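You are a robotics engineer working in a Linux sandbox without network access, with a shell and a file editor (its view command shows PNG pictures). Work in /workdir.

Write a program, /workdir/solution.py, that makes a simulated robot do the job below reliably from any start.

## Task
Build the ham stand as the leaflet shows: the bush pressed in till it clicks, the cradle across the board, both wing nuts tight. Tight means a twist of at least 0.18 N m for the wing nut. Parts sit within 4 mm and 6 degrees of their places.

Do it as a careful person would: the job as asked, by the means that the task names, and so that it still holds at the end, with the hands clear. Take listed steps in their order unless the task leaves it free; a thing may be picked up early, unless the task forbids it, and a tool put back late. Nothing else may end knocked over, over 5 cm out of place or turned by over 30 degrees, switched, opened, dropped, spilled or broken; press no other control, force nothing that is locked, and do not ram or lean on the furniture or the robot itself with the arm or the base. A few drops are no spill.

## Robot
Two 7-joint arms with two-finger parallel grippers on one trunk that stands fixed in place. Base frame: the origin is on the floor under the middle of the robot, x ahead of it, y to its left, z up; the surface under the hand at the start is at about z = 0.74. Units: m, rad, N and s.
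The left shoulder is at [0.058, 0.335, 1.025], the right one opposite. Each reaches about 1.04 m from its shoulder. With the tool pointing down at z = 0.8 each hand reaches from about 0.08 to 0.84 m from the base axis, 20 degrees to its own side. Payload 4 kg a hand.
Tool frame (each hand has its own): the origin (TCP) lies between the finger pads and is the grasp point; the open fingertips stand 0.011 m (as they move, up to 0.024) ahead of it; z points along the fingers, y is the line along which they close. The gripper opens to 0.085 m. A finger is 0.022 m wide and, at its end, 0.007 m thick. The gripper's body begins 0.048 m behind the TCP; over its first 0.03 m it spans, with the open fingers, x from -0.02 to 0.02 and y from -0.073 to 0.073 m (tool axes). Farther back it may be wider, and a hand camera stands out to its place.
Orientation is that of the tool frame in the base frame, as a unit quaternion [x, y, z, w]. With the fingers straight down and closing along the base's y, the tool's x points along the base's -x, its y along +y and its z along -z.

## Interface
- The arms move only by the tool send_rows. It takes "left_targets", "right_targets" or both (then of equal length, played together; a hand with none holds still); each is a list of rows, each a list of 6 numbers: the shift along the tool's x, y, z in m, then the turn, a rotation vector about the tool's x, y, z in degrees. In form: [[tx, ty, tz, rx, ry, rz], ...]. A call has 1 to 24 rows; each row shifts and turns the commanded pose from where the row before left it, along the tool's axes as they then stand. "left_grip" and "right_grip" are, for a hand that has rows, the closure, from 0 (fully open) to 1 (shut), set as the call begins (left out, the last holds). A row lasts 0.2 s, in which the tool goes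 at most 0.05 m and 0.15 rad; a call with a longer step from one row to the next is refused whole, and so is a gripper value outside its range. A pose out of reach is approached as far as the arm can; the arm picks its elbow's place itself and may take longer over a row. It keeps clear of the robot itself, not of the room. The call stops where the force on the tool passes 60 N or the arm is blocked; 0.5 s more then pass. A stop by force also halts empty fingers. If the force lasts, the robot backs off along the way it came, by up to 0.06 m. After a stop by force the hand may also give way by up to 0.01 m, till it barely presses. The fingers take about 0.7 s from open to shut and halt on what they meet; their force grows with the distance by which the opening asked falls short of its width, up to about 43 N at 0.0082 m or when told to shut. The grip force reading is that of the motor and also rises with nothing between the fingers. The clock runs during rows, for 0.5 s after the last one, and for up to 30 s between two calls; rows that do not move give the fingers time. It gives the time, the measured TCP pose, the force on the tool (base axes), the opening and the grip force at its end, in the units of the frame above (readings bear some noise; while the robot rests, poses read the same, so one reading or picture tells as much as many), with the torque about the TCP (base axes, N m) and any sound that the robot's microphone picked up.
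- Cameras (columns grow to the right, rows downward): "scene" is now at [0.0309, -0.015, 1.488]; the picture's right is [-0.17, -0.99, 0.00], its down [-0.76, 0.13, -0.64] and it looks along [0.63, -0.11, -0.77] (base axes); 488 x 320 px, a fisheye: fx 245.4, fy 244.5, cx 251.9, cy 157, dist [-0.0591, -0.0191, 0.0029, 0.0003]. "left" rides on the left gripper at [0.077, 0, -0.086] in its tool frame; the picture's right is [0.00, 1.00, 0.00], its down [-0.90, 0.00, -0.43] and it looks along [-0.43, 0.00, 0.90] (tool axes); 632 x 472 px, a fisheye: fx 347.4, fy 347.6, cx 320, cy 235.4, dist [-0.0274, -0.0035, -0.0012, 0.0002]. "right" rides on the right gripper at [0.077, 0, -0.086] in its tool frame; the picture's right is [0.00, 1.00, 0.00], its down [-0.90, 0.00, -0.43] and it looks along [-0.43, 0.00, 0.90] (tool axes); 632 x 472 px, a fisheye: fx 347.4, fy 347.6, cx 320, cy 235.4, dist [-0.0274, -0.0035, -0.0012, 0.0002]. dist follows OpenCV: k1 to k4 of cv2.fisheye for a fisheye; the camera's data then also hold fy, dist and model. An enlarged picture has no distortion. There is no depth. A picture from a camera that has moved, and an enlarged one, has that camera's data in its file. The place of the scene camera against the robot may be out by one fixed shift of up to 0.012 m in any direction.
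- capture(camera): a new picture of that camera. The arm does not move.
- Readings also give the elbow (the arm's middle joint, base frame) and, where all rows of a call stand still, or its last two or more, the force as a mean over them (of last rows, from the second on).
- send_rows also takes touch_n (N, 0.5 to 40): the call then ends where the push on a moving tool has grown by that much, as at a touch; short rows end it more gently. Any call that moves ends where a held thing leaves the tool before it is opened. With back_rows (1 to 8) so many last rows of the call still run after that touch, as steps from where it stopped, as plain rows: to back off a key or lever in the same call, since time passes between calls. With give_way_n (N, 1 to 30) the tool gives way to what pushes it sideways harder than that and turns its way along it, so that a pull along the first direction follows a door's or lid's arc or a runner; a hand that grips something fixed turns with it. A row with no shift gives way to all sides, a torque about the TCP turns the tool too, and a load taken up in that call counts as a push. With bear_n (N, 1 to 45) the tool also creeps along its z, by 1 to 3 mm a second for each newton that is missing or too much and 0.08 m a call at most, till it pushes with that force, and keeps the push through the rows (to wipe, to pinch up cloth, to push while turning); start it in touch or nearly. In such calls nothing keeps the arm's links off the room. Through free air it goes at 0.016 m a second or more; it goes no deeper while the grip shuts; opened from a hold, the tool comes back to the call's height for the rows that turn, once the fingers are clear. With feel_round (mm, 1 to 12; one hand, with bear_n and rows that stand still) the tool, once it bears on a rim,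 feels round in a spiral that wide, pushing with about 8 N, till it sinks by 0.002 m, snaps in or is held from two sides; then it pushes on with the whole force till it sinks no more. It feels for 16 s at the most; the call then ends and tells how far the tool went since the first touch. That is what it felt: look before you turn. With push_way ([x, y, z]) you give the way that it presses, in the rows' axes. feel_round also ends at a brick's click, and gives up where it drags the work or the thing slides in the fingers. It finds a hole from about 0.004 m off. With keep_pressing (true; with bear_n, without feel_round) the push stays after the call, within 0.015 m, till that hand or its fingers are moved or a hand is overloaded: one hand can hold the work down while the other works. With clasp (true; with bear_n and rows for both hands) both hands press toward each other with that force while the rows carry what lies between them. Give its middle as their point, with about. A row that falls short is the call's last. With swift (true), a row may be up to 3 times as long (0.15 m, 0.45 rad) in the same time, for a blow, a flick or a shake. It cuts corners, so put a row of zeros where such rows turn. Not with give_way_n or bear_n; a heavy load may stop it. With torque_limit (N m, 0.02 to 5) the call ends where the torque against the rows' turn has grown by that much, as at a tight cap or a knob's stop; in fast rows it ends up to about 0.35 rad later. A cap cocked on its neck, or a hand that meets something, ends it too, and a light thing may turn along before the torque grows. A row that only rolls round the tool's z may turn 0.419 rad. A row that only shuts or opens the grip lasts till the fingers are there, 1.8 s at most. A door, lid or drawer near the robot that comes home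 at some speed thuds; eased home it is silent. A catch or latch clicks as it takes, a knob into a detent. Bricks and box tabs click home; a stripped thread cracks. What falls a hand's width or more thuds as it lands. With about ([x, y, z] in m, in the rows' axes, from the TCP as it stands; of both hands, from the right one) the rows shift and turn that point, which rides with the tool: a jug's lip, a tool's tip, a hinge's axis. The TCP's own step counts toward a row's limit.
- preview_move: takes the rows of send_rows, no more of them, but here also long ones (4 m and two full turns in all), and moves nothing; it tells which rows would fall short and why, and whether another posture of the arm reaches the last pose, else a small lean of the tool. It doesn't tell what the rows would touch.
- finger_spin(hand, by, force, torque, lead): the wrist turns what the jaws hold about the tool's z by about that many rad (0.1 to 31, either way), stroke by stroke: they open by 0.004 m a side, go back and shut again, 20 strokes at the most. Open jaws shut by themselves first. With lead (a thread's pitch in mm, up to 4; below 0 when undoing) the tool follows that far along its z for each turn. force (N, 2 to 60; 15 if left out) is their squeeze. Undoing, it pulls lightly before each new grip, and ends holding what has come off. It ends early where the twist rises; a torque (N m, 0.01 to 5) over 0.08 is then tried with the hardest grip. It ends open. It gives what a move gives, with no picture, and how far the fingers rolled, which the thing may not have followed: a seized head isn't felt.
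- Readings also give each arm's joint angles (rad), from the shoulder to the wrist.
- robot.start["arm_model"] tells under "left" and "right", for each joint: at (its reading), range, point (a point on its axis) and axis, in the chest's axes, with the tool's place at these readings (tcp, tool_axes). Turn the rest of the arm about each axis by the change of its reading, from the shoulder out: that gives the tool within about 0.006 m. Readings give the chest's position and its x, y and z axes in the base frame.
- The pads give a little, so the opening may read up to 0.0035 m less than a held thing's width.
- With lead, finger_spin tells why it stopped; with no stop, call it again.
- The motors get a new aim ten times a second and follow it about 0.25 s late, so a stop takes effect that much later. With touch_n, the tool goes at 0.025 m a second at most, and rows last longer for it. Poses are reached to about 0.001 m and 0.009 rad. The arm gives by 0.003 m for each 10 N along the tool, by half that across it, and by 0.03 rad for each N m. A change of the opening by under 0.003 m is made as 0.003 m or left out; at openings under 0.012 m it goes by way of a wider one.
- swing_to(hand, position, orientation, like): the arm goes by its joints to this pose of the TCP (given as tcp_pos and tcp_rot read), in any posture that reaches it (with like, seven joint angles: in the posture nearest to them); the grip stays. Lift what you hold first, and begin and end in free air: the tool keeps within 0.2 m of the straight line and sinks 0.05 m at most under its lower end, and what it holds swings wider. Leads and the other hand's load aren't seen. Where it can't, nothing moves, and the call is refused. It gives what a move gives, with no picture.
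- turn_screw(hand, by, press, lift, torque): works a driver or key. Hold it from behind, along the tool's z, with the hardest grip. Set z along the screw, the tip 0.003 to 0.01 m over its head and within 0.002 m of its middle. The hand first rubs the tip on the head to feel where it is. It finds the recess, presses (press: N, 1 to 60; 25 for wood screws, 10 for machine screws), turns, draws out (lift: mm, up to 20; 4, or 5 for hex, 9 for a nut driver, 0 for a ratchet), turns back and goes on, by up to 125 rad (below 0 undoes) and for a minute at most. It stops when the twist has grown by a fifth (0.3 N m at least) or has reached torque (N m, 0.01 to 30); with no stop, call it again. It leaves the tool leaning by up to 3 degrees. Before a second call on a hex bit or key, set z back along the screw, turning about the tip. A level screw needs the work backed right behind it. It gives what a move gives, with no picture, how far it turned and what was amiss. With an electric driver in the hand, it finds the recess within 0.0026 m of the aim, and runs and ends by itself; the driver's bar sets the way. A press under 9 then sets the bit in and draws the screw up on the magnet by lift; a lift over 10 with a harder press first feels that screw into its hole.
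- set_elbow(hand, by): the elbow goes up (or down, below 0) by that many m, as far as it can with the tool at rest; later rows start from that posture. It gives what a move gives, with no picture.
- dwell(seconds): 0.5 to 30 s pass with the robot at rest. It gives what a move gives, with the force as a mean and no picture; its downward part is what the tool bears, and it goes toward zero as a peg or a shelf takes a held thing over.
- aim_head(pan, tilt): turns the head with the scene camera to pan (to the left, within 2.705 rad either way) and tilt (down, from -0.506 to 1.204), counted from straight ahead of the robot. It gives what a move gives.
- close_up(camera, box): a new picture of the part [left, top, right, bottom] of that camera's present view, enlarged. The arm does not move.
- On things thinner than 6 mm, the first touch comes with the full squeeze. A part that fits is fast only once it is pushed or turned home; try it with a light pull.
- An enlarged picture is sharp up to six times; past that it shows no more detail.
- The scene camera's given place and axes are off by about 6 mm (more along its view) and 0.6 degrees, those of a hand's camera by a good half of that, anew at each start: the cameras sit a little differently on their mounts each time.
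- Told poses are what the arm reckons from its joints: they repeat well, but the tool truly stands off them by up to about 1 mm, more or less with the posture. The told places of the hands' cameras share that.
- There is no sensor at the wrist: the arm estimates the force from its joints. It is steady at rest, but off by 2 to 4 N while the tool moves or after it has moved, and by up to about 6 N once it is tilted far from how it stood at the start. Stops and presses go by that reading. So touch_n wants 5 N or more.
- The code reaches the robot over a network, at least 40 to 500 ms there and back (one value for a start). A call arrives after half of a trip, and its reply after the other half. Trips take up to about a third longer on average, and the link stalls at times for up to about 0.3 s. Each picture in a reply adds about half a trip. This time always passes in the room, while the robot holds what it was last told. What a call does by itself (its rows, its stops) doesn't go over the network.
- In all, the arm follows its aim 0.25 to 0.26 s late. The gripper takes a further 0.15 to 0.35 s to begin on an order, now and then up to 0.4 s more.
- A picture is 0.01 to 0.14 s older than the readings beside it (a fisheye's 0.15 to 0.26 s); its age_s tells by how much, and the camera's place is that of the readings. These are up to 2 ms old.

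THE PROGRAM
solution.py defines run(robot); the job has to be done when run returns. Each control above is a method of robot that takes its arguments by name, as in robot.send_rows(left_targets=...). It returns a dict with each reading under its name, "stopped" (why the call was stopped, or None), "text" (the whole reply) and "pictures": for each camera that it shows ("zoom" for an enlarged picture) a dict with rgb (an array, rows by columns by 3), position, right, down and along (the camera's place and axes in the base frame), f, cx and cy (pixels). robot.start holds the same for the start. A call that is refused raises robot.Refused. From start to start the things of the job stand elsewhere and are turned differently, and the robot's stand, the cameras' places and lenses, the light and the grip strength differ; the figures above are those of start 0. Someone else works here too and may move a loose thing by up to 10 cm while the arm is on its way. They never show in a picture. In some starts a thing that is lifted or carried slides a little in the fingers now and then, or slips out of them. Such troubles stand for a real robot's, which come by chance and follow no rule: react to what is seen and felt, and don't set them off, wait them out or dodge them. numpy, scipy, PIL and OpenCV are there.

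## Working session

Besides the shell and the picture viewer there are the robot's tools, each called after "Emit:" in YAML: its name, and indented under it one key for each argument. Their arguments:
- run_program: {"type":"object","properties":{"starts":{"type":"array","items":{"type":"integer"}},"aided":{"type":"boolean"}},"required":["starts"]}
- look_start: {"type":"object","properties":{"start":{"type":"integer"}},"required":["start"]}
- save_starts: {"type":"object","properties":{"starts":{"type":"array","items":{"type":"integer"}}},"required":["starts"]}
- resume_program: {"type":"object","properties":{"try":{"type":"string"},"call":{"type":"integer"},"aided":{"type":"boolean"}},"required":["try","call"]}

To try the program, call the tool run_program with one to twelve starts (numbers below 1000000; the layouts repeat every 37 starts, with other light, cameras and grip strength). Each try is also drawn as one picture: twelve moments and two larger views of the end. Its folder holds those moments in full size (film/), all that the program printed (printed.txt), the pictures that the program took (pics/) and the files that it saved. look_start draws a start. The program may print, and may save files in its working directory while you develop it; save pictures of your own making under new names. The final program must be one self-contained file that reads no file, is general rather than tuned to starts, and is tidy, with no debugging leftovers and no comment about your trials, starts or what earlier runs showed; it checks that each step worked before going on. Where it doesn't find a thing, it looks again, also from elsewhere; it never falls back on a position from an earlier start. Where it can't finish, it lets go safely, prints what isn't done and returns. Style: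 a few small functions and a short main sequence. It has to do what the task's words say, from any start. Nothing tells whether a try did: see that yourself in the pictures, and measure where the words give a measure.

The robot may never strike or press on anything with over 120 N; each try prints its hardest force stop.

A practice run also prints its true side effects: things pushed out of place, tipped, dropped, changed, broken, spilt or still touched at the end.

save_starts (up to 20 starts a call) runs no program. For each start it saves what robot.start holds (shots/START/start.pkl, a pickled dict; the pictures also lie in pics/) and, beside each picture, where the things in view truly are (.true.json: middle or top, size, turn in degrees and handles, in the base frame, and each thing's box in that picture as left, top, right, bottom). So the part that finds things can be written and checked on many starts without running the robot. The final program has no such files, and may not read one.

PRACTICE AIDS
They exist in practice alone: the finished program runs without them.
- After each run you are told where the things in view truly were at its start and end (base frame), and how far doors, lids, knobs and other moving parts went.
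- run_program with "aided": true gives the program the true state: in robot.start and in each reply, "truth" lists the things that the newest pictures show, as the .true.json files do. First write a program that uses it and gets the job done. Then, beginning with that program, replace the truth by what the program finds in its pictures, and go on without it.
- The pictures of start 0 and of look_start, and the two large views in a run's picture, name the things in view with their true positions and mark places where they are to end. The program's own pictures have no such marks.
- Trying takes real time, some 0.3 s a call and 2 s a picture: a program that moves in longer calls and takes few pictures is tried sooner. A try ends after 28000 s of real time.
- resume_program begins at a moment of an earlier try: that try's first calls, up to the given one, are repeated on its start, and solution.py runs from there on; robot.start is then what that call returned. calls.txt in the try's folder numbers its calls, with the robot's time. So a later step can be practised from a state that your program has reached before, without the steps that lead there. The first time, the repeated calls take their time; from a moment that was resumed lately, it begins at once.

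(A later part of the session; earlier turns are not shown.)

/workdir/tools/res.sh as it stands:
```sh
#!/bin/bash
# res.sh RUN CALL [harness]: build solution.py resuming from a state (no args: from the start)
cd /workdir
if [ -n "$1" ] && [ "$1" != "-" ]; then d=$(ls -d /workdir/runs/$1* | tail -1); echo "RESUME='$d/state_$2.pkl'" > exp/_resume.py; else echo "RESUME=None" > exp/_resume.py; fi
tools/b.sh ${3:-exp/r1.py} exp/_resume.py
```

```bash
cd /workdir && cat src/h_skills.py
```

```text
# ---------------------------------------------------------------- looking closely

FROM_ABOVE = [(0, 0.3, 0), (12, 0.3, 0.4), (24, 0.3, 1.4), (36, 0.3, 3.2)]
FROM_ASIDE = [(55, 0.24, 0), (67, 0.24, 0.2), (45, 0.29, 0.8), (58, 0.3, 0.8), (70, 0.3, 1), (35, 0.34, 2)]


def vantage(bench, hands, points, stands):
    """Brings the handiest camera to a free view of some points; gives its hand, or None where none gets there.

    A stand is a tilt from straight above, a distance and how little it is liked.
    """
    relief, poses, dislikes, choices = bench.relief(*hands), [], [], []
    for (tilt, distance, dislike), bearing in product(stands, range(0, 360, 20)):
        eye = shift(*points.mean(0)) @ turn("z", bearing) @ turn("x", tilt) @ DOWN @ shift(z=-distance)
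        blind = np.mean([hidden(thinned(points, 40), carry(eye, [side, 0, 0]), relief.blockers) for side in (-0.06, 0.06)])
        poses += [eye @ turn("z", roll) @ turn("y", 13) @ shift(*-spot(CAMERA)) for roll in range(0, 360, 30)]
        dislikes += [dislike + 12 * blind + bench.dice.uniform(0, 3 * bool(bench.mishaps))] * 12
    poses = np.array(poses)
    hull = np.vstack([fingers(85).points[::4], BODY_SKIN])
    room = [relief.room(raised(poses @ shift(y=side), 10 * MM), hull, 20) for side in (-0.06, 0, 0.06)]
    dislikes = np.where(room[1] > 35 * MM, dislikes + 2 * np.sum(np.less(room, 20 * MM), 0), np.inf) + 4 * np.abs(poses[:, 2, 1])
    for hand in hands:
        angles, cost = hand.arm.postures(poses)
        cost = (cost + 0.4 * np.abs(angles - hand.angles).max(2)).min(1) + dislikes
        if len(hands) == 1:
            cost[((poses @ CAMERA)[:, 1, 3] - points[:, 1].mean()) * hand.side < 0.1] = np.inf
        choices += [(cost[i], hand, poses[i]) for i in np.argsort(cost)[:4] if np.isfinite(cost[i])]
    for cost, hand, T in sorted(choices, key=lambda choice: choice[0]):
        trace("vantage", hand.name, cost, spot(T @ CAMERA) - points.mean(0), T[:3, 0])
        if len(hands) > 1:
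            bench.make_way(hand)
        hand.open(85)
        if hand.travel(T, bench.relief(hand)):
            return hand
    return None


def look(hand, points, relief, views=()):
    """Makes up a pair of pictures of some points, from either side of the hand's stand."""
    views, step = list(views), max(35 * MM, 0.25 * norm(spot(hand.stand @ hand.mount) - points.mean(0)))
    first = 1 if carry(inv(hand.stand), spot(hand.pose))[1] > -step / 2 else -1
    for side, up in ((1, 10), (-1, 10), (1, 35), (-1, 35), (-0.7, 0), (0.7, 0), (0, 0), (0, 40)):
        T = hand.withdrawn(hand.stand @ shift(y=first * side * step), up * MM)
        apart = all(norm(spot(T @ hand.mount) - spot(view.pose)) > 0.68 * step for view in views)
        if len(views) < 2 and apart and hand.can_glide(hand.pose, T, relief, hand.angles, 6 * MM):
            hand.glide(T)
            views.append(hand.view(points, relief.blockers))
    return views or [hand.view(points, relief.blockers)]


def hover(kind, T, relief):
    """How far a part is over the ground under its foot, and over the highest thing under it."""
    points = carry(T, kind.solid.skin)
    gaps = points[:, 2] - relief.height(points)
    return np.percentile(gaps[points[:, 2] < points[:, 2].min() + 2 * MM], 70), np.percentile(gaps, 1)


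def grounded(kind, T, views, relief):
    """A pose moved along the line of sight till the part stands on the ground, and till it rests on what is under it."""
    ray = carry(T, kind.solid.middle) - np.mean([spot(view.pose) for view in views], 0)
    return [shift(*-gap * ray / min(ray[2], -0.5 * norm(ray))) @ T for gap in np.clip(hover(kind, T, relief), -0.03, 0.03)]


def measure(views, kind, guess, relief):
    """Fits a part that lies about there to some views: level on the ground, else level, else leaning in any way."""
    middle, level = carry(guess, kind.solid.middle), kind.levelled(guess)[0]
    low, high = grounded(kind, level, views, relief)
    leaning = [grounded(kind, shift(*middle) @ turn(turn("z", bearing)[:3, 0], lean) @ shift(*-middle) @ guess, views, relief)[1]
               for lean, bearing in product((11, 24), range(0, 360, 45))]
    ways = [([low], 3, (4, 4, 0.3), (0.05, 0.05, 4), 0, 0.97), ([level, high], 2, 4, (0.05, 0.05, 4), 0.04, 0.93),
            ([guess], 3, 4, 6, 0.19, 0.78), (leaning, 1, 3, 4, 0.2, 0.7)]
    best, lead = None, -1
    for starts, tries, mm, degrees, doubt, enough in ways:
        if lead < enough:
            found = max((fit(views, kind.solid, T, freedom(mm, degrees, pivot=T[:3, :3] @ kind.solid.middle), tries)
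                         for T in starts), key=lambda found: found.evidence)
            if found.match - doubt > lead:
                best, lead = found, found.match - doubt
    level = kind.levelled(best.pose)[0]
    trace("measure", views, kind.solid, *best[:2], guess)
    return best._replace(pose=level) if kind is NUT and swivel(level, best.pose) < 10 else best


def identify(views, kind, guess, relief):
    """Measures a part, in another way round than guessed where the views clearly speak for that."""
    first, *others = (measure(views, kind, pose, relief) for pose in kind.lookalikes(guess))
    return max([first] + [other for other in others if outweighs(other, first)], key=lambda found: found.evidence)


def outweighs(one, other):
    return one.evidence > other.evidence + 0.1 * abs(other.evidence) + 3


def examine(bench, hand, thing):
    """Measures from close by where a part is; gives the pictures."""
    views = look(hand, thing.points, bench.relief(hand))
    T, match, _ = identify(views, thing.kind, thing.pose, bench.relief(thing, *bench.hands))
    if match < SEEN:
        raise Trouble(f"the {thing.kind.name} is not where it was", thing)
    thing.pose = T
    return views


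SEEN = 0.55


def find_load(hand, views, blur):
    """Finds a hand's load in some views, where it was gripped or where it has slid to."""
    kind, guess = hand.load.kind, hand.pose @ hand.in_hand
    askew = 7 if kind is NUT else 0.4
    gripped, slid = (fit(views, kind.solid, guess, freedom(np.hypot((mm, 0.3, mm), blur), degrees, hand.pose,
                                                           spot(hand.pose) - spot(guess)), tries)
                     for mm, degrees, tries in ((1, (0.4, 1.2, 0.4), 3), (4, (askew, 8, askew), 6)))
    best = slid if outweighs(slid, gripped) else gripped
    trace("load", views, kind.solid, *best[:2], guess, gripped[1:], slid[1:])
    if best.match < SEEN:
        raise Trouble(f"the {kind.name} is not in the fingers as it was")
    return best.pose


def check_load(hand):
    """Measures with its own camera how the part sits in a hand."""
    points = hand.load.points
    hand.hold(find_load(hand, [hand.view(points[points[:, 2] < hand.pose[2, 3] + 20 * MM], widest=420)], 0.3))


# ---------------------------------------------------------------- taking and putting

def pick(bench, move):
    """Comes over a part, looks where it lies, grips and lifts it; gives whether the grip still suited."""
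    hand, thing = move.hand, move.thing
    G, width = (column[move.grip] for column in thing.kind.grips[:2])
    thing.pose, T = move.source, move.source @ G
    thing.shunned.append((hand, T))
    bench.make_way(hand)
    hand.open(opening_for(width))
    hand.reach(backed(T, STANDOFF), bench.relief(hand), [T, raised(T, LIFT)])
    examine(bench, hand, thing)
    tools = np.array([raised(thing.pose @ G, lift * MM) for lift in (0, 0.5, 1, 1.5)])
    tools = tools[np.isfinite(clearance(bench.relief(hand, thing), tools, width))]
    if not len(tools) or swivel(thing.pose, move.source) > 20:
        return False
    hand.reach(backed(tools[0], STANDOFF), bench.relief(hand), tools[:1])
    if not hand.glide(tools[0], pace=5 * MM, touch_n=9):
        raise Trouble(f"something is in the way to the {thing.kind.name}", thing)
    hand.open(0)
    trace("gripped", hand.width / MM, width, six(inv(thing.pose @ G) @ hand.pose), hand.force)
    if not max((width - 5) * MM, EMPTY) < hand.width < (width + 2) * MM:
        release(hand)
        raise Trouble(f"the fingers missed the {thing.kind.name}", thing)
    off = untwist(inv(hand.pose) @ thing.pose @ G) * [1, 0, 1, 0, 1, 0]
    hand.load, hand.in_hand, hand.origin = thing, twist(off) @ inv(G), thing.pose
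    hand.go(raised(hand.pose, LIFT), pace=12 * MM)
    return True


def release(hand):
    hand.load = None
    hand.open(opening_for(round(hand.width / MM) + 1))
    hand.go(backed(hand.pose, STANDOFF), pace=15 * MM)


def lower(hand, level, force, pace=2 * MM):
    """Lowers the load straight down to a level or till it is borne; gives how far over that level it stays."""
    hand.glide(raised(hand.pose, level - hand.load.pose[2, 3]), pace=pace, touch_n=force)
    return hand.load.pose[2, 3] - level


def set_down(bench, hand, pose):
    T = pose @ inv(hand.in_hand)
    hand.reach(raised(T, LIFT), bench.relief(hand), [T, backed(T, STANDOFF)])
    check_load(hand)
    hand.go(raised(pose @ inv(hand.in_hand), 4 * MM), pace=12 * MM)
    lower(hand, pose[2, 3] - 1.5 * MM, 6)
    release(hand)


def put_aside(bench, hand):
    """Puts a load on the table or back where it lay, feeling for the touch, however it may sit in the fingers."""
    kind, relief = hand.load.kind, bench.relief(*bench.hands)
    poses = np.array([stop @ twin for stop in stops_for(kind, bench.board, relief) for twin in kind.twins] + [hand.origin])
    tools = poses @ inv(hand.in_hand)
    for i in [*np.argsort(tool_costs(hand, tools, round(hand.width / MM), relief))[:3], -1]:
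        bench.make_way(hand)
        if hand.travel(raised(tools[i], LIFT), bench.relief(hand), [tools[i]]):
            lower(hand, poses[i, 2, 3] - 10 * MM, 6, 4 * MM)
            return release(hand)
    raise Trouble(f"there is nowhere to put the {kind.name}")


# ---------------------------------------------------------------- fitting

def lower_part(kind):
    return kind.solid.points[kind.solid.points[:, 2] < 70 * MM]


def find_seat(bench, thing, views):
    """Measures the board, or the parts that are to bear this one, and gives the seat's pose."""
    board = bench.board
    if not thing.bearers:
        tie = freedom((5, 5, 1.5), (0.05, 0.05, 1.5), pivot=board.pose[:3, :3] @ spot(thing.seat))
        T, match, _ = fit(views, BOARD.solid, board.pose, tie)
        trace("board", views, board.kind.solid, T, match, board.pose)
        if match < SEEN:
            raise Trouble("the board is not where it was", board)
        bench.shift_board(at([*spot(T)[:2], board.pose[2, 3]], levelled(T, STANDING)))
        return T @ thing.seat
    for bearer, mark in thing.bearers:
        tie = freedom((3, 3, 1.5), 0.7, pivot=bearer.pose[:3, :3] @ mark)
        T, match, _ = fit(views, bearer.kind.solid, bearer.pose, tie)
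        trace("bearer", views, bearer.kind.solid, T, match, bearer.pose)
        if match < SEEN:
            raise Trouble(f"the {bearer.kind.name} is not where it was", bearer)
        bearer.pose = T
    seen = np.array([carry(bearer.pose, mark) for bearer, mark in thing.bearers])
    drawn = np.array([carry(board.pose @ bearer.seat, mark) for bearer, mark in thing.bearers])
    trace("span", norm(seen[-1] - seen[0]) / MM, (seen - drawn) / MM)
    yaw = heading(seen[-1] - seen[0]) - heading(drawn[-1] - drawn[0])
    return shift(*seen.mean(0)) @ turn("z", yaw) @ shift(*-drawn.mean(0)) @ board.pose @ thing.seat


def sight(bench, hand):
    """Has the free hand measure the load and its seat in the same pictures; gives the seat's pose."""
    thing, eye = hand.load, bench.other(hand)
    seat, foot = bench.board.pose @ thing.seat, lower_part(thing.kind)
    points = np.vstack([carry(thing.pose, foot), carry(raised(seat, thing.kind.depth / 2), foot)])
    if not vantage(bench, [eye], points, FROM_ASIDE):
        raise Trouble(f"no camera gets to see the place of the {thing.kind.name}")
    views = look(eye, np.vstack([points, square(spot(seat), 35 * MM)]), bench.relief(eye))
    T = find_load(hand, views, 1.8)
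    eye.drift = shift(*spot(hand.pose) - spot(T @ inv(hand.in_hand)))
    hand.hold(eye.drift @ T)
    for view in views:
        view.pose = eye.drift @ view.pose
    return find_seat(bench, thing, views)


def twice(step, bench, *arguments):
    """Runs a step that only looks, and once more, from elsewhere, if it fails."""
    try:
        return step(bench, *arguments)
    except Trouble as trouble:
        trace("TROUBLE", "once:", trouble)
        bench.mishaps += 1
        return step(bench, *arguments)


def square(centre, half):
    return centre + np.array(list(product((-half, half), (-half, half), (0,))))


def poise(hand, pose):
    """Brings the load to a pose, and again from a little above while its foot is off to the side."""
    T = pose @ inv(hand.in_hand)
    hand.glide(raised(T, max(hand.pose[2, 3] - T[2, 3], 0) + 2 * MM), T, pace=5 * MM, touch_n=12)
    for _ in range(3):
        miss = spot(pose) - spot(hand.load.pose)
        trace("poise", six(inv(pose) @ hand.load.pose))
        if norm(miss[:2]) < 0.4 * MM or hand.reply["stopped"]:
            return
        T = shift(*0.6 * miss) @ hand.pose
        hand.go(raised(T, 3 * MM), T, pace=2 * MM)


def peck(hand, seat, tries):
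    """Lowers the load into the mouth of its seat, each time where that most likely is after the misses so far."""
    spots = spot(seat) + np.array(list(product(np.arange(-2.4, 2.5, 0.15), np.arange(-2.4, 2.5, 0.15), [0]))) * MM
    likely = 1 / (1 + (norm(spots - spot(seat), axis=1) / (1.2 * MM)) ** 2)
    mouth = seat[2, 3] + hand.load.kind.depth
    for _ in range(tries):
        aim = spots[likely.argmax()]
        poise(hand, at(np.r_[aim[:2], mouth + 2.5 * MM], seat))
        left = lower(hand, mouth - 7 * MM, 6)
        trace("peck", (aim - spot(seat)) / MM, six(inv(seat) @ hand.load.pose), hand.force, hand.reply["stopped"])
        if left < 3.5 * MM:
            return True
        likely *= 1 - 0.85 * np.exp(-(norm((spots - spot(hand.load.pose))[:, :2], axis=1) / (0.75 * MM)) ** 3)
        hand.go(raised(hand.pose, 5 * MM))
    return False


def insert(bench, hand, twin):
    """Brings the load down into its seat and gives the seat's pose."""
    kind = hand.load.kind
    for tries in (4, 10, 16):
        check_load(hand)
        seat = twice(sight, bench, hand) @ twin
        if peck(hand, seat, tries):
            if kind.depth > 15 * MM:
                lower(hand, seat[2, 3] + 4 * MM, 14, 5 * MM)
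                trace("slide", six(inv(seat) @ hand.load.pose), hand.force, hand.reply["stopped"])
            lower(hand, seat[2, 3] - 3 * MM, 9)
            trace("down", six(inv(seat) @ hand.load.pose), hand.force, hand.reply["stopped"])
            return seat
        hand.go(raised(seat @ inv(hand.in_hand), kind.rise))
    raise Trouble(f"the {kind.name} does not go in")


def seat_part(bench, hand, pose):
    """Carries the load to its seat, lets it go there and has the other hand look whether it sits."""
    thing, eye, T = hand.load, bench.other(hand), pose @ inv(hand.in_hand)
    hand.reach(raised(T, thing.kind.rise), bench.relief(hand), [T, backed(T, STANDOFF)])
    hand.heard = ""
    seat = insert(bench, hand, inv(bench.board.pose @ thing.seat) @ pose)
    bench.doubt(thing)
    release(hand)
    views = look(eye, carry(seat, thing.kind.solid.points), bench.relief(eye))
    T, match, _ = fit(views, thing.kind.solid, thing.pose, freedom((1.5, 1.5, 4), 1.5))
    trace("seated", views, thing.kind.solid, T, match, seat)
    if match < SEEN or not sits(thing.kind, T, seat):
        raise Trouble(f"the {thing.kind.name} is not in its seat")
    bench.doubts.remove(thing)
    thing.pose, thing.seated, thing.fast = T, True, thing.fast or thing.kind is BUSH and "snap" in hand.heard


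def sits(kind, T, seat):
    """Whether a part is in a seat; the bush may still stand proud of it."""
    off = carry(T, kind.solid.middle) - carry(seat, kind.solid.middle)
    return norm(off[:2]) < 4 * MM and -(7 if kind is NUT else 4) * MM < off[2] < (8 if kind is BUSH else 4) * MM and min(
        kind.skew(T, seat @ seating) for seating in kind.seatings) < (16 if kind is NUT else 5)


# ---------------------------------------------------------------- making fast

def touch(bench, point):
    """Sets the shut fingertips of a hand lightly on a point; gives the hand."""
    hand, T = upright_over(bench, point, 0)
    bench.make_way(hand)
    hand.open(0)
    hand.reach(raised(T, 12 * MM), bench.relief(hand), [T])
    hand.heard = ""
    hand.glide(raised(T, -5 * MM), pace=2 * MM, touch_n=6)
    return hand


def bear(hand, force, way=np.zeros(3)):
    """Presses straight down with a force while the hand goes some way."""
    axes = hand.pose[:3, :3]
    hand.send([np.r_[way @ axes / 10, 0, 0, 0]] * 10, bear_n=force, push_way=(-UP @ axes).tolist())
    trace("press", force, spot(hand.pose) / MM, hand.force, hand.reply["stopped"])


def drag(bench, thing):
    """Draws a part that no hand can grip towards the most open side, with the fingertips on its top."""
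    relief, top = bench.relief(thing, *bench.hands), thing.kind.top(thing.pose)
    ways = [25 * MM * turn("z", bearing)[:3, 0] for bearing in range(0, 360, 30)]
    crowding = [sum(relief.height(thing.points + part * way, margin).mean() for part in (0.5, 1) for margin in (1, 8, 20))
                + 0.02 * norm(thing.middle + way - [0.5, 0, TABLE]) for way in ways]
    hand = touch(bench, top[norm(top - thing.middle - 20 * MM * UP, axis=1).argmin()])
    bear(hand, 5, ways[np.argmin(crowding)])
    hand.glide(raised(hand.pose, STANDOFF))
    thing.pose = shift(*ways[np.argmin(crowding)]) @ thing.pose


def press_home(bench, bush):
    """Presses on the bush with the shut fingertips, harder each time, till it snaps in."""
    hand = touch(bench, carry(bush.pose, [0, 0, BUSH.solid.high[2]]))
    for force in (15, 25, 35, 45):
        if "snap" not in hand.heard:
            bear(hand, force)
    hand.glide(raised(hand.pose, STANDOFF))
    if "snap" not in hand.heard:
        raise Trouble("the bush does not click", bush)
    bush.pose, bush.fast = at([*spot(bush.pose)[:2], (bench.board.pose @ bush.seat)[2, 3]], bush.pose), True


def upright_over(bench, point, opening):
    """The hand and tool pose that bring the fingertips to a point most nearly from above, the wrist's roll midway."""
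    choices = []
    for hand, tilt in product(bench.hands, range(0, 26, 3)):
        T = shift(*point) @ turn(np.cross(point - hand.arm.shoulder, UP), tilt) @ DOWN @ shift(z=-fingertip(opening * MM))
        poses = np.array([T @ turn("z", roll) for roll in range(0, 360, 10)])
        angles, cost = hand.arm.postures(poses)
        cost = (np.maximum(cost, hand.arm.postures(backed(poses, LIFT))[1]) + 3 * np.abs(angles[..., 6])).min(1)
        choices.append((cost.min() + (tilt / 10) ** 2, hand, poses[cost.argmin()]))
    return min(choices, key=lambda choice: choice[0])[1:]


FORK, FORK_DEPTH, FORK_PLAY, STROKE, TWIST = 21, 8 * MM, 33, 122, 0.3


def rolled(A, B):
    """How far B is turned against A round A's z."""
    return heading((inv(A) @ B)[:3, 0])


def follow_nut(nut, views, mm, degrees):
    T, match, _ = fit(views, NUT.solid, nut.pose, freedom(mm, (0.3, 0.3, degrees)))
    trace("nut", views, NUT.solid, T, match, nut.pose)
    if match < SEEN:
        raise Trouble("the wing nut is not to be seen on its stud", nut)
    nut.pose = T


def stroke(hand, nut, midway):
    """Sets the jaws over a nut's wings like a fork and turns it on; gives whether its twist stopped them."""
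    T = at(carry(nut.pose, FORK_DEPTH * UP) - fingertip(FORK * MM) * midway[:3, 2], midway)
    start = (rolled(T, nut.pose) + STROKE) % 180 - STROKE
    hand.roll(start - rolled(T, hand.pose), 20)
    hand.go(backed(T, 18 * MM) @ turn("z", start), T @ turn("z", start), pace=9 * MM, touch_n=9)
    hand.roll(STROKE - start, 10.5, torque_limit=TWIST)
    stopped, end = hand.reply["stopped"], rolled(T, hand.pose)
    trace("stroke", start, end, stopped, hand.reply[hand.name + "_moment"] @ hand.pose[:3, 2], hand.width / MM, hand.force)
    for _ in range(2 if stopped else 0):
        hand.roll(end - 25 - rolled(T, hand.pose), 10)
    hand.stand = backed(at(spot(T), hand.pose), LIFT)
    hand.go(hand.stand)
    nut.pose = at(spot(nut.pose), turn("z", -max(end - start - FORK_PLAY - 10 * bool(stopped), 0)) @ nut.pose)
    return "torque" in str(stopped)


def screw_down(bench, nut):
    """Turns a nut till its twist stops two strokes running, and looks whether it is down on the bar."""
    hand, midway = upright_over(bench, carry(nut.pose, FORK_DEPTH * UP), FORK)
    bench.make_way(hand)
    hand.open(FORK)
    hand.reach(backed(midway, LIFT), bench.relief(hand), [midway @ turn("z", roll) for roll in np.linspace(-STROKE, STROKE, 11)])
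    points, stops = square(carry(nut.pose, FORK_DEPTH * UP), 22 * MM), 0
    follow_nut(nut, look(hand, points, bench.relief(hand)), (4, 4, 2), 25)
    hand.go(hand.stand)
    for _ in range(18):
        stops = stops + 1 if stroke(hand, nut, midway) else 0
        if stops == 2:
            break
        follow_nut(nut, [hand.view(points, bench.relief(hand).blockers)], (1.5, 1.5, 1), 12)
    views, bar = look(hand, points, bench.relief(hand)), next(part for part in bench.parts if part.kind is BAR)
    follow_nut(nut, views, 1.5, 12)
    T, match, _ = fit(views, BAR.solid, bar.pose, freedom(2, 0.5))
    gap = nut.pose[2, 3] - carry(T, BAR.solid.middle)[2] - 4 * MM
    trace("bar", views, BAR.solid, T, match, bar.pose, gap / MM)
    if stops < 2 or gap > 2 * MM:
        raise Trouble("the wing nut is not tight")
    nut.fast = True
```

```bash
cd /workdir && cat tools/b.sh; cat tools/mock.py | head -80; cat tools/sm.py; tools/res.sh && python3 -m py_compile solution.py && python3 -m pyflakes solution.py 2>&1 | head
```

```text
#!/bin/bash
# b.sh extra...: sources + dev harness + extra
cd /workdir; cat src/[a-y]_*.py exp/dev.py "$@" > solution.py; python3 -m py_compile solution.py
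"""dev: runs the planning side on a perfect kinematic robot. mock.py [-v] starts..."""
exec(open('/workdir/tools/geo.py').read()); exec(open('/workdir/tools/truth.py').read())
import traceback
VERB = '-v' in sys.argv; CLOCK = [0.0]; NOTES = []
def trace(tag, *a):
    if tag in ('plan', 'noway', 'TROUBLE', 'SHORT', 'WEAK') or VERB and tag in ('vantage', 'route'):
        NOTES.append(tag + ' ' + ' '.join(('%.1f' % x if isinstance(x, float) else str(x)) for x in a))
class R: Refused = KeyError
def six(T): return 0
def _place(self, pose, angles=None):
    if angles is None:
        q, c = self.arm.postures(pose[None]); d = np.abs(q[0] - self.angles).sum(1); angles = q[0, d.argmin()]
        if norm(spot(self.arm.tool_pose(angles[None])[0]) - spot(pose)) > 0.02 or np.any(angles < self.arm.limits[:, 0]) or np.any(angles > self.arm.limits[:, 1]):
            trace('SHORT', self.name, np.round(angles, 2))
    self.force = 0; self.pose, self.angles, self.reply = pose, angles, dict(stopped=None, text='')
    if self.load: self.load.pose = self.pose @ self.in_hand
def _send(self, rows, **o):
    for r in rows: _place(self, self.pose @ twist(r))
    CLOCK[0] += 0.8 + 0.2 * len(rows)
    if 'bear_n' in o: self.heard += 'snap'
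    self.force = 0
def _swing(self, st):
    CLOCK[0] += 1.6 + 3 * np.abs(st.angles - self.angles).max(); _place(self, st.pose, st.angles); return True
WIDTH = [0]
def _open(self, opening):
    self.width = (opening or WIDTH[0]) * MM; WIDTH[0] = 0 if not opening else WIDTH[0]; CLOCK[0] += 1
class V:
    def __init__(s, pose, blockers): s.pose, s.blockers = pose, list(blockers)
def _view(self, points, blockers=(), widest=330):
    CLOCK[0] += 1.2; return V(self.pose @ self.mount, [(self.fingers, self.pose), (PALM, self.pose), *blockers])
Hand.send, Hand.swing, Hand.open, Hand.view, Hand.settle = _send, _swing, _open, _view, lambda self: None
def fit(views, solid, guess, tie, tries=0):
    n = []
    for v in views:
        p, _ = solid.seen_from(carry(inv(guess), spot(v.pose))); p = carry(guess, p)
        others = [(s, T) for s, T in v.blockers if s is not solid or norm(spot(T) - spot(guess)) > solid.size / 4]
        n.append((~hidden(p, spot(v.pose), others)).sum() / len(p))
    name = [k for k in KINDS if KINDS[k].solid is solid][0]
    if min(n) < 0.09 and tries < 6: trace('WEAK', name, np.round(n, 2))
    return Fit(guess, 0.9, 50)
def measure(views, kind, guess, relief):
    if len(views) < 2: trace('WEAK', kind.name, 'one view')
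    return fit(views, kind.solid, guess, None)
_pick = pick
def pick(bench, move):
    WIDTH[0] = move.thing.kind.grips[1][move.grip]; return _pick(bench, move)
def identify(views, kind, guess, relief): return measure(views, kind, guess, relief)
def screw_down(bench, nut):
    hand, midway = upright_over(bench, carry(nut.pose, FORK_DEPTH * UP), FORK)
    bench.make_way(hand); hand.open(FORK)
    hand.reach(backed(midway, LIFT), bench.relief(hand), [midway @ turn("z", roll) for roll in np.linspace(-STROKE, STROKE, 11)])
    if angle(midway[:3, 2], -UP) > 13: trace('WEAK', 'fork', hand.name, angle(midway[:3, 2], -UP))
    nut.fast = True
FLOOR = [0]
_peck, _set_down = peck, set_down
def peck(hand, seat, tries): FLOOR[0] = seat[2, 3]; return _peck(hand, seat, tries)
def set_down(bench, hand, pose): FLOOR[0] = pose[2, 3]; return _set_down(bench, hand, pose)
def lower(hand, level, force, pace=0):
    hand.glide(raised(hand.pose, max(level, FLOOR[0]) - hand.load.pose[2, 3])); return hand.load.pose[2, 3] - level
def find_parts(*a): raise RuntimeError('lost')
if 'screw_on' not in globals():
    def screw_on(*a): pass
def setup(s):
    st, ts = load(s); r = R(); r.start = st; bench = Bench(r)
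    for k, p in truth_things(ts):
        [t for t in bench.things if t.kind is k and t.pose is None][0].pose = p
    x, y = spot(bench.board.pose)[:2]
    bench.leaflet.pose = shift(x + 0.28, y, TABLE)
    return bench
def play(s, change=None):
    bench = setup(s); CLOCK[0] = 0; t0 = time.time(); print('start', s, spot(bench.board.pose), flush=True)
    if change: change(bench)
    for hand in bench.hands: hand.park(bench.relief(hand))
    for thing in bench.parts:
        NOTES.clear(); t1, c1 = time.time(), CLOCK[0]
        try:
            if thing.pose is None: raise RuntimeError('not in truth')
            for _ in range(6):
                if not thing.done: advance(bench, thing)
            bad = not thing.done
"""sm.py RUN...: short summary of runs"""
import sys, glob, re
for a in sys.argv[1:]:
  for d in sorted(glob.glob('/workdir/runs/%s*' % a)):
    print('==', d.split('/')[-1]); out = []; last = None
    for l in open(d + '/log.txt'):
        l = re.sub(r'(\.\d\d)\d+', r'\1', l.rstrip()); l = re.sub(' +', ' ', l).replace('[ ', '[').replace('np.float64', '').replace('np.float32', '')
        m = re.match(r'\[(\d+) (\d+)s\] (.*)', l)
        if not m: out.append('\n   ' + l[:150]); continue
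        c, t, s = m.groups(); w = s.split()
        if w[0] == 'STATE': out.append('\n %s/%ss %s' % (c, t, s[6:s.index(' [')])); mem = s[s.index(' ['):]
        elif w[0] == 'plan': p = w[-7:]; out.append(' <%s w%s %s c%.0f t%.0f>%.0f>' % (p[0][0], p[1], 'seat' if p[3] == 'True' else 'STOP', float(p[4]), float(p[5]), float(p[6])))
        elif w[0] == 'peck': out.append(' p' if 'None' in s else ' P')
        elif w[0] == 'stroke': out.append('T' if 'torque' in s else 's' if 'None' in s else '?')
        elif w[0] == 'press': out.append(' press' + w[1])
        elif w[0] == 'down': out.append(' z%s' % s.split('[')[1].split()[2])
        elif w[0] == 'arc': out.append(' arc')
        elif w[0] == 'SOUND': out.append(' ' + s[8:60])
        elif w[0] in ('TROUBLE', 'DONE', 'noway', 'Traceback') or w[0] == 'STOP' and 'torque' not in s: out.append(' !%s %s!' % (c, s[:110]))
        elif re.match(r'v\d+', w[0]) and w[1] not in ('measure', 'flat', 'big'):
            mt = float(re.search(r'match (\S+)', s)[1]); mv = [float(x) for x in re.search(r'moved \[(.*?)\]', s)[1].split()]
            rot = [float(x) for x in re.search(r'moved \[.*?\] \[(.*?)\]', s)[1].split()]
            big = max(map(abs, mv)) > 4 or w[1] != 'nut' and max(map(abs, rot)) > 3
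            if mt < 0.7 or big: out.append(' %s:%s%.2f%s' % (w[0], w[1], mt, '(%s|%s)' % (','.join('%.0f' % x for x in mv), ','.join('%.0f' % x for x in rot)) if big else ''))
            if w[1] == 'bar': out.append(' gap' + w[-1])
    print(''.join(out), '| last', c, t, mem if 'mem' in dir() else '')
python3.13: No module named pyflakes
```

```bash
cd /workdir && timeout 500 python3 tools/mock.py 1 2 2>&1 | cut -c1-220 | tail -40
```

```text
start 1 [0.575 0.07  0.767]
  total 993 s, cpu 41
start 2 [ 0.575 -0.03   0.767]
  total 849 s, cpu 24
```

Emit:
run_program:
  starts: [1,2,7]
  aided: true

```text
start 1: the program ran to its end; ended at 1742 s after 1010 calls; force stops 0; side effects: none; picture: runs/034_start1/film.png
truly, at the start (base frame, m): ham stand board middle [0.575, 0.07, 0.753], turned -90.0 degrees; upright middle [0.506, 0.47, 0.752], turned -88.0 degrees; spacer sleeve middle [0.445, 0.32, 0.759], turned -88.0 degrees; upright middle [0.508, 0.384, 0.752], turned -88.0 degrees; spacer sleeve middle [0.575, 0.324, 0.759], turned -88.0 degrees; brace panel middle [0.504, -0.209, 0.758], turned 109.0 degrees; hoof saddle middle [0.631, -0.212, 0.757], turned -91.0 degrees; clamp bar middle [0.621, -0.267, 0.756], turned -93.0 degrees; hip cradle middle [0.617, -0.333, 0.783], turned -93.0 degrees; drip dish middle [0.498, -0.317, 0.754], turned -3.0 degrees; wing nut middle [0.423, -0.201, 0.751], turned -116.0 degrees; wing nut middle [0.391, -0.252, 0.751], turned 134.0 degrees; swivel bush middle [0.381, -0.308, 0.755], turned 76.0 degrees; green spares tray middle [0.536, -0.261, 0.751], turned -93.0 degrees; green parts tray middle [0.513, 0.406, 0.746], turned -88.0 degrees; ham stand leaflet middle [0.843, 0.001, 0.873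], turned -84.0 degrees
truly, at the end (base frame, m): ham stand board middle [0.575, 0.07, 0.753], turned -90.0 degrees; upright middle [0.617, 0.205, 0.867], turned -91.0 degrees; spacer sleeve middle [0.619, 0.205, 0.948], turned 6.0 degrees; upright middle [0.533, 0.205, 0.867], turned 89.0 degrees; spacer sleeve middle [0.53, 0.205, 0.948], turned -111.0 degrees; brace panel middle [0.575, 0.205, 0.876], turned 90.0 degrees; hoof saddle middle [0.575, 0.205, 0.92], turned 91.0 degrees; clamp bar middle [0.575, 0.205, 0.967], turned -89.0 degrees; hip cradle middle [0.575, -0.055, 0.797], turned -90.0 degrees; drip dish middle [0.575, 0.081, 0.771], turned 90.0 degrees; wing nut middle [0.53, 0.205, 0.981], turned 144.0 degrees; wing nut middle [0.62, 0.205, 0.981], turned 161.0 degrees; swivel bush middle [0.575, -0.055, 0.765], turned -138.0 degrees; green parts tray middle [0.513, 0.406, 0.746], turned -88.0 degrees; green spares tray middle [0.537, -0.258, 0.751], turned -94.0 degrees

start 2: the program ran to its end; ended at 1686 s after 879 calls; force stops 0; side effects: none; picture: runs/034_start2/film.png
truly, at the start (base frame, m): ham stand board middle [0.575, -0.03, 0.753], turned -90.0 degrees; upright middle [0.518, 0.37, 0.752], turned -94.0 degrees; spacer sleeve middle [0.443, 0.227, 0.759], turned -94.0 degrees; upright middle [0.512, 0.284, 0.752], turned -94.0 degrees; spacer sleeve middle [0.572, 0.218, 0.759], turned -94.0 degrees; brace panel middle [0.49, -0.315, 0.758], turned 128.0 degrees; hoof saddle middle [0.61, -0.299, 0.757], turned -90.0 degrees; clamp bar middle [0.61, -0.367, 0.756], turned -90.0 degrees; hip cradle middle [0.675, -0.445, 0.782], turned -77.0 degrees; drip dish middle [0.49, -0.423, 0.754],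 turned 0.0 degrees; wing nut middle [0.43, -0.301, 0.751], turned -115.0 degrees; wing nut middle [0.407, -0.367, 0.754], turned -90.0 degrees; swivel bush middle [0.407, -0.435, 0.755], turned -90.0 degrees; green spares tray middle [0.525, -0.365, 0.751], turned -90.0 degrees; green parts tray middle [0.518, 0.306, 0.746], turned -94.0 degrees; ham stand leaflet middle [0.861, 0.01, 0.873], turned -106.0 degrees
truly, at the end (base frame, m): ham stand board middle [0.575, -0.03, 0.753], turned -90.0 degrees; upright middle [0.617, 0.105, 0.867], turned -90.0 degrees; spacer sleeve middle [0.619, 0.105, 0.948], turned 73.0 degrees; upright middle [0.533, 0.105, 0.867], turned 89.0 degrees; spacer sleeve middle [0.53, 0.105, 0.948], turned -113.0 degrees; brace panel middle [0.575, 0.105, 0.876], turned -90.0 degrees; hoof saddle middle [0.575, 0.105, 0.92], turned 91.0 degrees; clamp bar middle [0.575, 0.105, 0.967], turned 91.0 degrees; hip cradle middle [0.575, -0.155, 0.797], turned -90.0 degrees; drip dish middle [0.575, -0.02, 0.771], turned 90.0 degrees; wing nut middle [0.53, 0.105, 0.981], turned 134.0 degrees; wing nut middle [0.62, 0.105, 0.981], turned 140.0 degrees; swivel bush middle [0.575, -0.155, 0.765], turned -88.0 degrees; green spares tray middle [0.525, -0.365, 0.751], turned -90.0 degrees; green parts tray middle [0.518, 0.306, 0.746], turned -94.0 degrees

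start 7: the program ran to its end; ended at 1774 s after 794 calls; force stops 0; side effects: none; picture: runs/034_start7/film.png
truly, at the start (base frame, m): ham stand board middle [0.675, 0.02, 0.753], turned -90.0 degrees; upright middle [0.627, 0.424, 0.752], turned -98.0 degrees; spacer sleeve middle [0.542, 0.286, 0.759], turned -98.0 degrees; upright middle [0.615, 0.339, 0.752], turned -98.0 degrees; spacer sleeve middle [0.671, 0.269, 0.759], turned -98.0 degrees; brace panel middle [0.59, -0.274, 0.758], turned 153.0 degrees; hoof saddle middle [0.709, -0.25, 0.757], turned -86.0 degrees; clamp bar middle [0.713, -0.318, 0.756], turned -86.0 degrees; hip cradle middle [0.742, -0.375, 0.782], turned -105.0 degrees; drip dish middle [0.622, -0.389, 0.754], turned -173.0 degrees; wing nut middle [0.528, -0.267, 0.751], turned 97.0 degrees; wing nut middle [0.484, -0.35, 0.751], turned 33.0 degrees; swivel bush middle [0.476, -0.302, 0.755], turned -58.0 degrees; green spares tray middle [0.628, -0.321, 0.751], turned -86.0 degrees
truly, at the end (base frame, m): ham stand board middle [0.676, 0.021, 0.753], turned -90.0 degrees; upright middle [0.717, 0.156, 0.867], turned -91.0 degrees; spacer sleeve middle [0.72, 0.156, 0.948], turned 7.0 degrees; upright middle [0.633, 0.156, 0.867], turned 90.0 degrees; spacer sleeve middle [0.63, 0.155, 0.948], turned -82.0 degrees; brace panel middle [0.675, 0.156, 0.876], turned -89.0 degrees; hoof saddle middle [0.675, 0.156, 0.92], turned -89.0 degrees; clamp bar middle [0.675, 0.155, 0.967], turned -90.0 degrees; hip cradle middle [0.677, -0.104, 0.797], turned -89.0 degrees; drip dish middle [0.677, 0.03, 0.771], turned 90.0 degrees; wing nut middle [0.722, 0.102, 0.774], turned -35.0 degrees; wing nut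 middle [0.484, -0.35, 0.751], turned 33.0 degrees; swivel bush middle [0.677, -0.104, 0.765], turned -80.0 degrees; green parts tray middle [0.623, 0.36, 0.746], turned -98.0 degrees; green spares tray middle [0.628, -0.321, 0.751], turned -86.0 degrees
```

```bash
cd /workdir && python3 tools/sm.py 034
```

```text
== 034_start1

 102/173s dish <r w56 seat c2 t0>0> p z0.87
 137/236s bush <r w30 seat c5 t15>15> p z1.34
 172/290s bush press15 press25 heard: snap'] press35
 181/313s cradle <r w22 seat c1 t0>0> p z-0.59
 217/361s upright <l w56 STOP c13 t15>75>
 240/413s upright <l w16 seat c3 t15>15> p z0.88
 278/472s upright <l w56 STOP c12 t15>75>
 301/520s upright <r w16 seat c3 t45>45> P P P P P P P P P P P P P P P P p z0.04
 426/679s brace <r w79 STOP c13 t30>60> arc
 449/722s brace <l w12 seat c1 t0>0>
    [1.21 1.78 1.2 ]] p z-0.67
 490/792s saddle <r w50 STOP c9 t0>0>
 513/830s saddle <l w50 seat c1 t0>0>
    [0.03 1.35 0.95]] p z-0.73
 554/894s sleeve <l w15 seat c1 t15>15> p z-0.1
 594/956s sleeve <l w15 seat c1 t0>0> p z-0.09
 634/1014s bar <r w22 STOP c11 t0>0>
 655/1048s bar <l w22 seat c3 t0>0>
    [0.46 2.17 -0.2 ]] p z0.05
 694/1106s wing nut <r w11 STOP c19 t17>0>
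 715/1163s wing nut <r w37 seat c6 t0>90>
 723/1175s wing nut <r w37 seat c6 t0>90> arc arc p z0.66
 762/1263s wing nutssssssssssssT !850 STOP send_rows stopped in row 3 (left hand): the held thing left the tool; the commanded pose is now the measu!T !858 STOP send_rows stopped in row 3 (left hand): the held thing left the tool; the commanded pose is now the measu! gap0.51
 866/1468s wing nut <r w37 seat c7 t0>90> v191:load0.96(0,-0,-1|-0,-3,-1) p z0.05
 903/1539s wing nutssssssssssssT !989 STOP send_rows stopped in row 2 (left hand): the held thing left the tool; the commanded pose is now the measu!T gap0.60 !1007 DONE []! | last 1007 1742  ['692', '592'] cpu 242
== 034_start2

 114/201s dish <r w56 seat c2 t0>0> v064:load0.92(0,-1,-5|1,-0,0) P z2.04
 147/259s bush <r w30 seat c3 t0>0> P P P P p z1.58
 210/353s bush press15 press25 heard: snap'] press35
 219/377s cradle <r w22 seat c1 t0>0> p z-0.93
 254/434s upright <l w56 seat c6 t0>90> p z1.15
 294/516s upright <l w56 STOP c12 t15>75>
 316/567s upright <r w16 seat c3 t45>45> p z0.67
 358/634s brace <r w79 STOP c12 t30>60>
 381/680s brace <l w12 seat c1 t0>0>
    [-1.94 -1.74 1.35]] p z0.12
 422/751s saddle <r w50 seat c3 t15>15>
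    [1.03 -0.8 0.63]] p z-0.19
 461/826s sleeve <l w15 seat c1 t15>15> p z0.31
 503/906s sleeve <l w15 seat c2 t0>0> p z-0.04
 543/975s bar <r w22 seat c2 t15>15>
    [1.12 -0.05 0.88]] p z-0.6
 582/1047s wing nut <r w37 seat c3 t30>30> p z0.14
 623/1124s wing nutssssssssssssTT !718 STOP send_rows stopped in row 3 (left hand): the held thing left the tool; the commanded pose is now the measu! gap0.37
 726/1348s wing nut <r w37 seat c7 t0>90>
 735/1364s wing nut <r w37 seat c7 t0>90> p z-0.05
 774/1454s wing nutssssssssssssT !861 STOP send_rows stopped in row 3 (left hand): the held thing left the tool; the commanded pose is now the measu!T !869 STOP send_rows stopped in row 2 (left hand): the held thing left the tool; the commanded pose is now the measu! gap0.24 !879 DONE []! | last 879 1685  ['663', '578'] cpu 194
== 034_start7

 110/201s dish <r w56 seat c2 t15>15> p z1.25
 147/274s bush <r w30 seat c3 t0>0> p z1.58
 182/340s bush press15 press25 heard: snap'] press35
 191/363s cradle <r w22 seat c1 t0>0> P p z-0.46
 231/421s upright <l w56 seat c4 t0>90> P P P P p z0.74
 297/529s upright <l w56 STOP c12 t15>75>
 321/584s upright <l w16 seat c3 t45>45> P p z0.95
 366/661s brace <r w79 STOP c13 t30>60> arc v111:load0.88(0,1,-7|-2,0,-0)
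 389/719s brace <l w12 seat c1 t15>15> v113:load0.94(0,-0,-6|-0,-2,0)
    [1.12 -0.04 1.24]] p z-0.24
 428/791s saddle <r w50 seat c6 t30>30>
    [1.14 0.8 2.63]] p z-0.46
 467/857s sleeve <l w15 seat c1 t15>15> p z-0.26
 506/926s sleeve <l w15 seat c2 t0>0> p z-0.11
 546/991s bar <r w22 seat c5 t30>30>
    [0.51 1.62 2.32]] p z0.29
 588/1063s wing nut <r w37 seat c6 t0>90> arc heard: thud'] !609 STOP swing_to stopped (right hand): the held thing left the tool; the commanded pose is now the measured one! !609 TROUBLE once: the left arm was held up! v147:load0.47(-5,-7,3|24,-2,3) !616 TROUBLE the wing nut is not in the fingers as it was!
 645/1212s wing nut <l w15 seat cinf t90>180> !645 TROUBLE no hand gets at the wing nut!
 652/1239s wing nut <l w15 seat cinf t90>180> press5 !660 TROUBLE no hand gets at the wing nut!
 678/1342s wing nut <l w15 seat cinf t90>180> !678 TROUBLE no hand gets at the wing nut!
 685/1370s wing nut <l w15 seat cinf t90>180> press5 !692 TROUBLE no hand gets at the wing nut!
 710/1467s wing nut <l w15 seat cinf t90>180> !710 TROUBLE no hand gets at the wing nut!
 717/1496s wing nut <l w15 seat cinf t90>180> press5 !724 TROUBLE no hand gets at the wing nut!
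 742/1590s wing nut <l w15 seat cinf t90>180> !742 TROUBLE no hand gets at the wing nut!
 749/1619s wing nut <l w15 seat cinf t90>180> press5 !756 TROUBLE no hand gets at the wing nut!
 774/1706s wing nut <l w15 seat cinf t90>180> !774 TROUBLE no hand gets at the wing nut!
 781/1732s wing nut <l w15 seat cinf t90>180> press5 !788 TROUBLE no hand gets at the wing nut! !792 DONE ['wing nut', 'wing nut']! | last 792 1774  ['645', '545'] cpu 496
```

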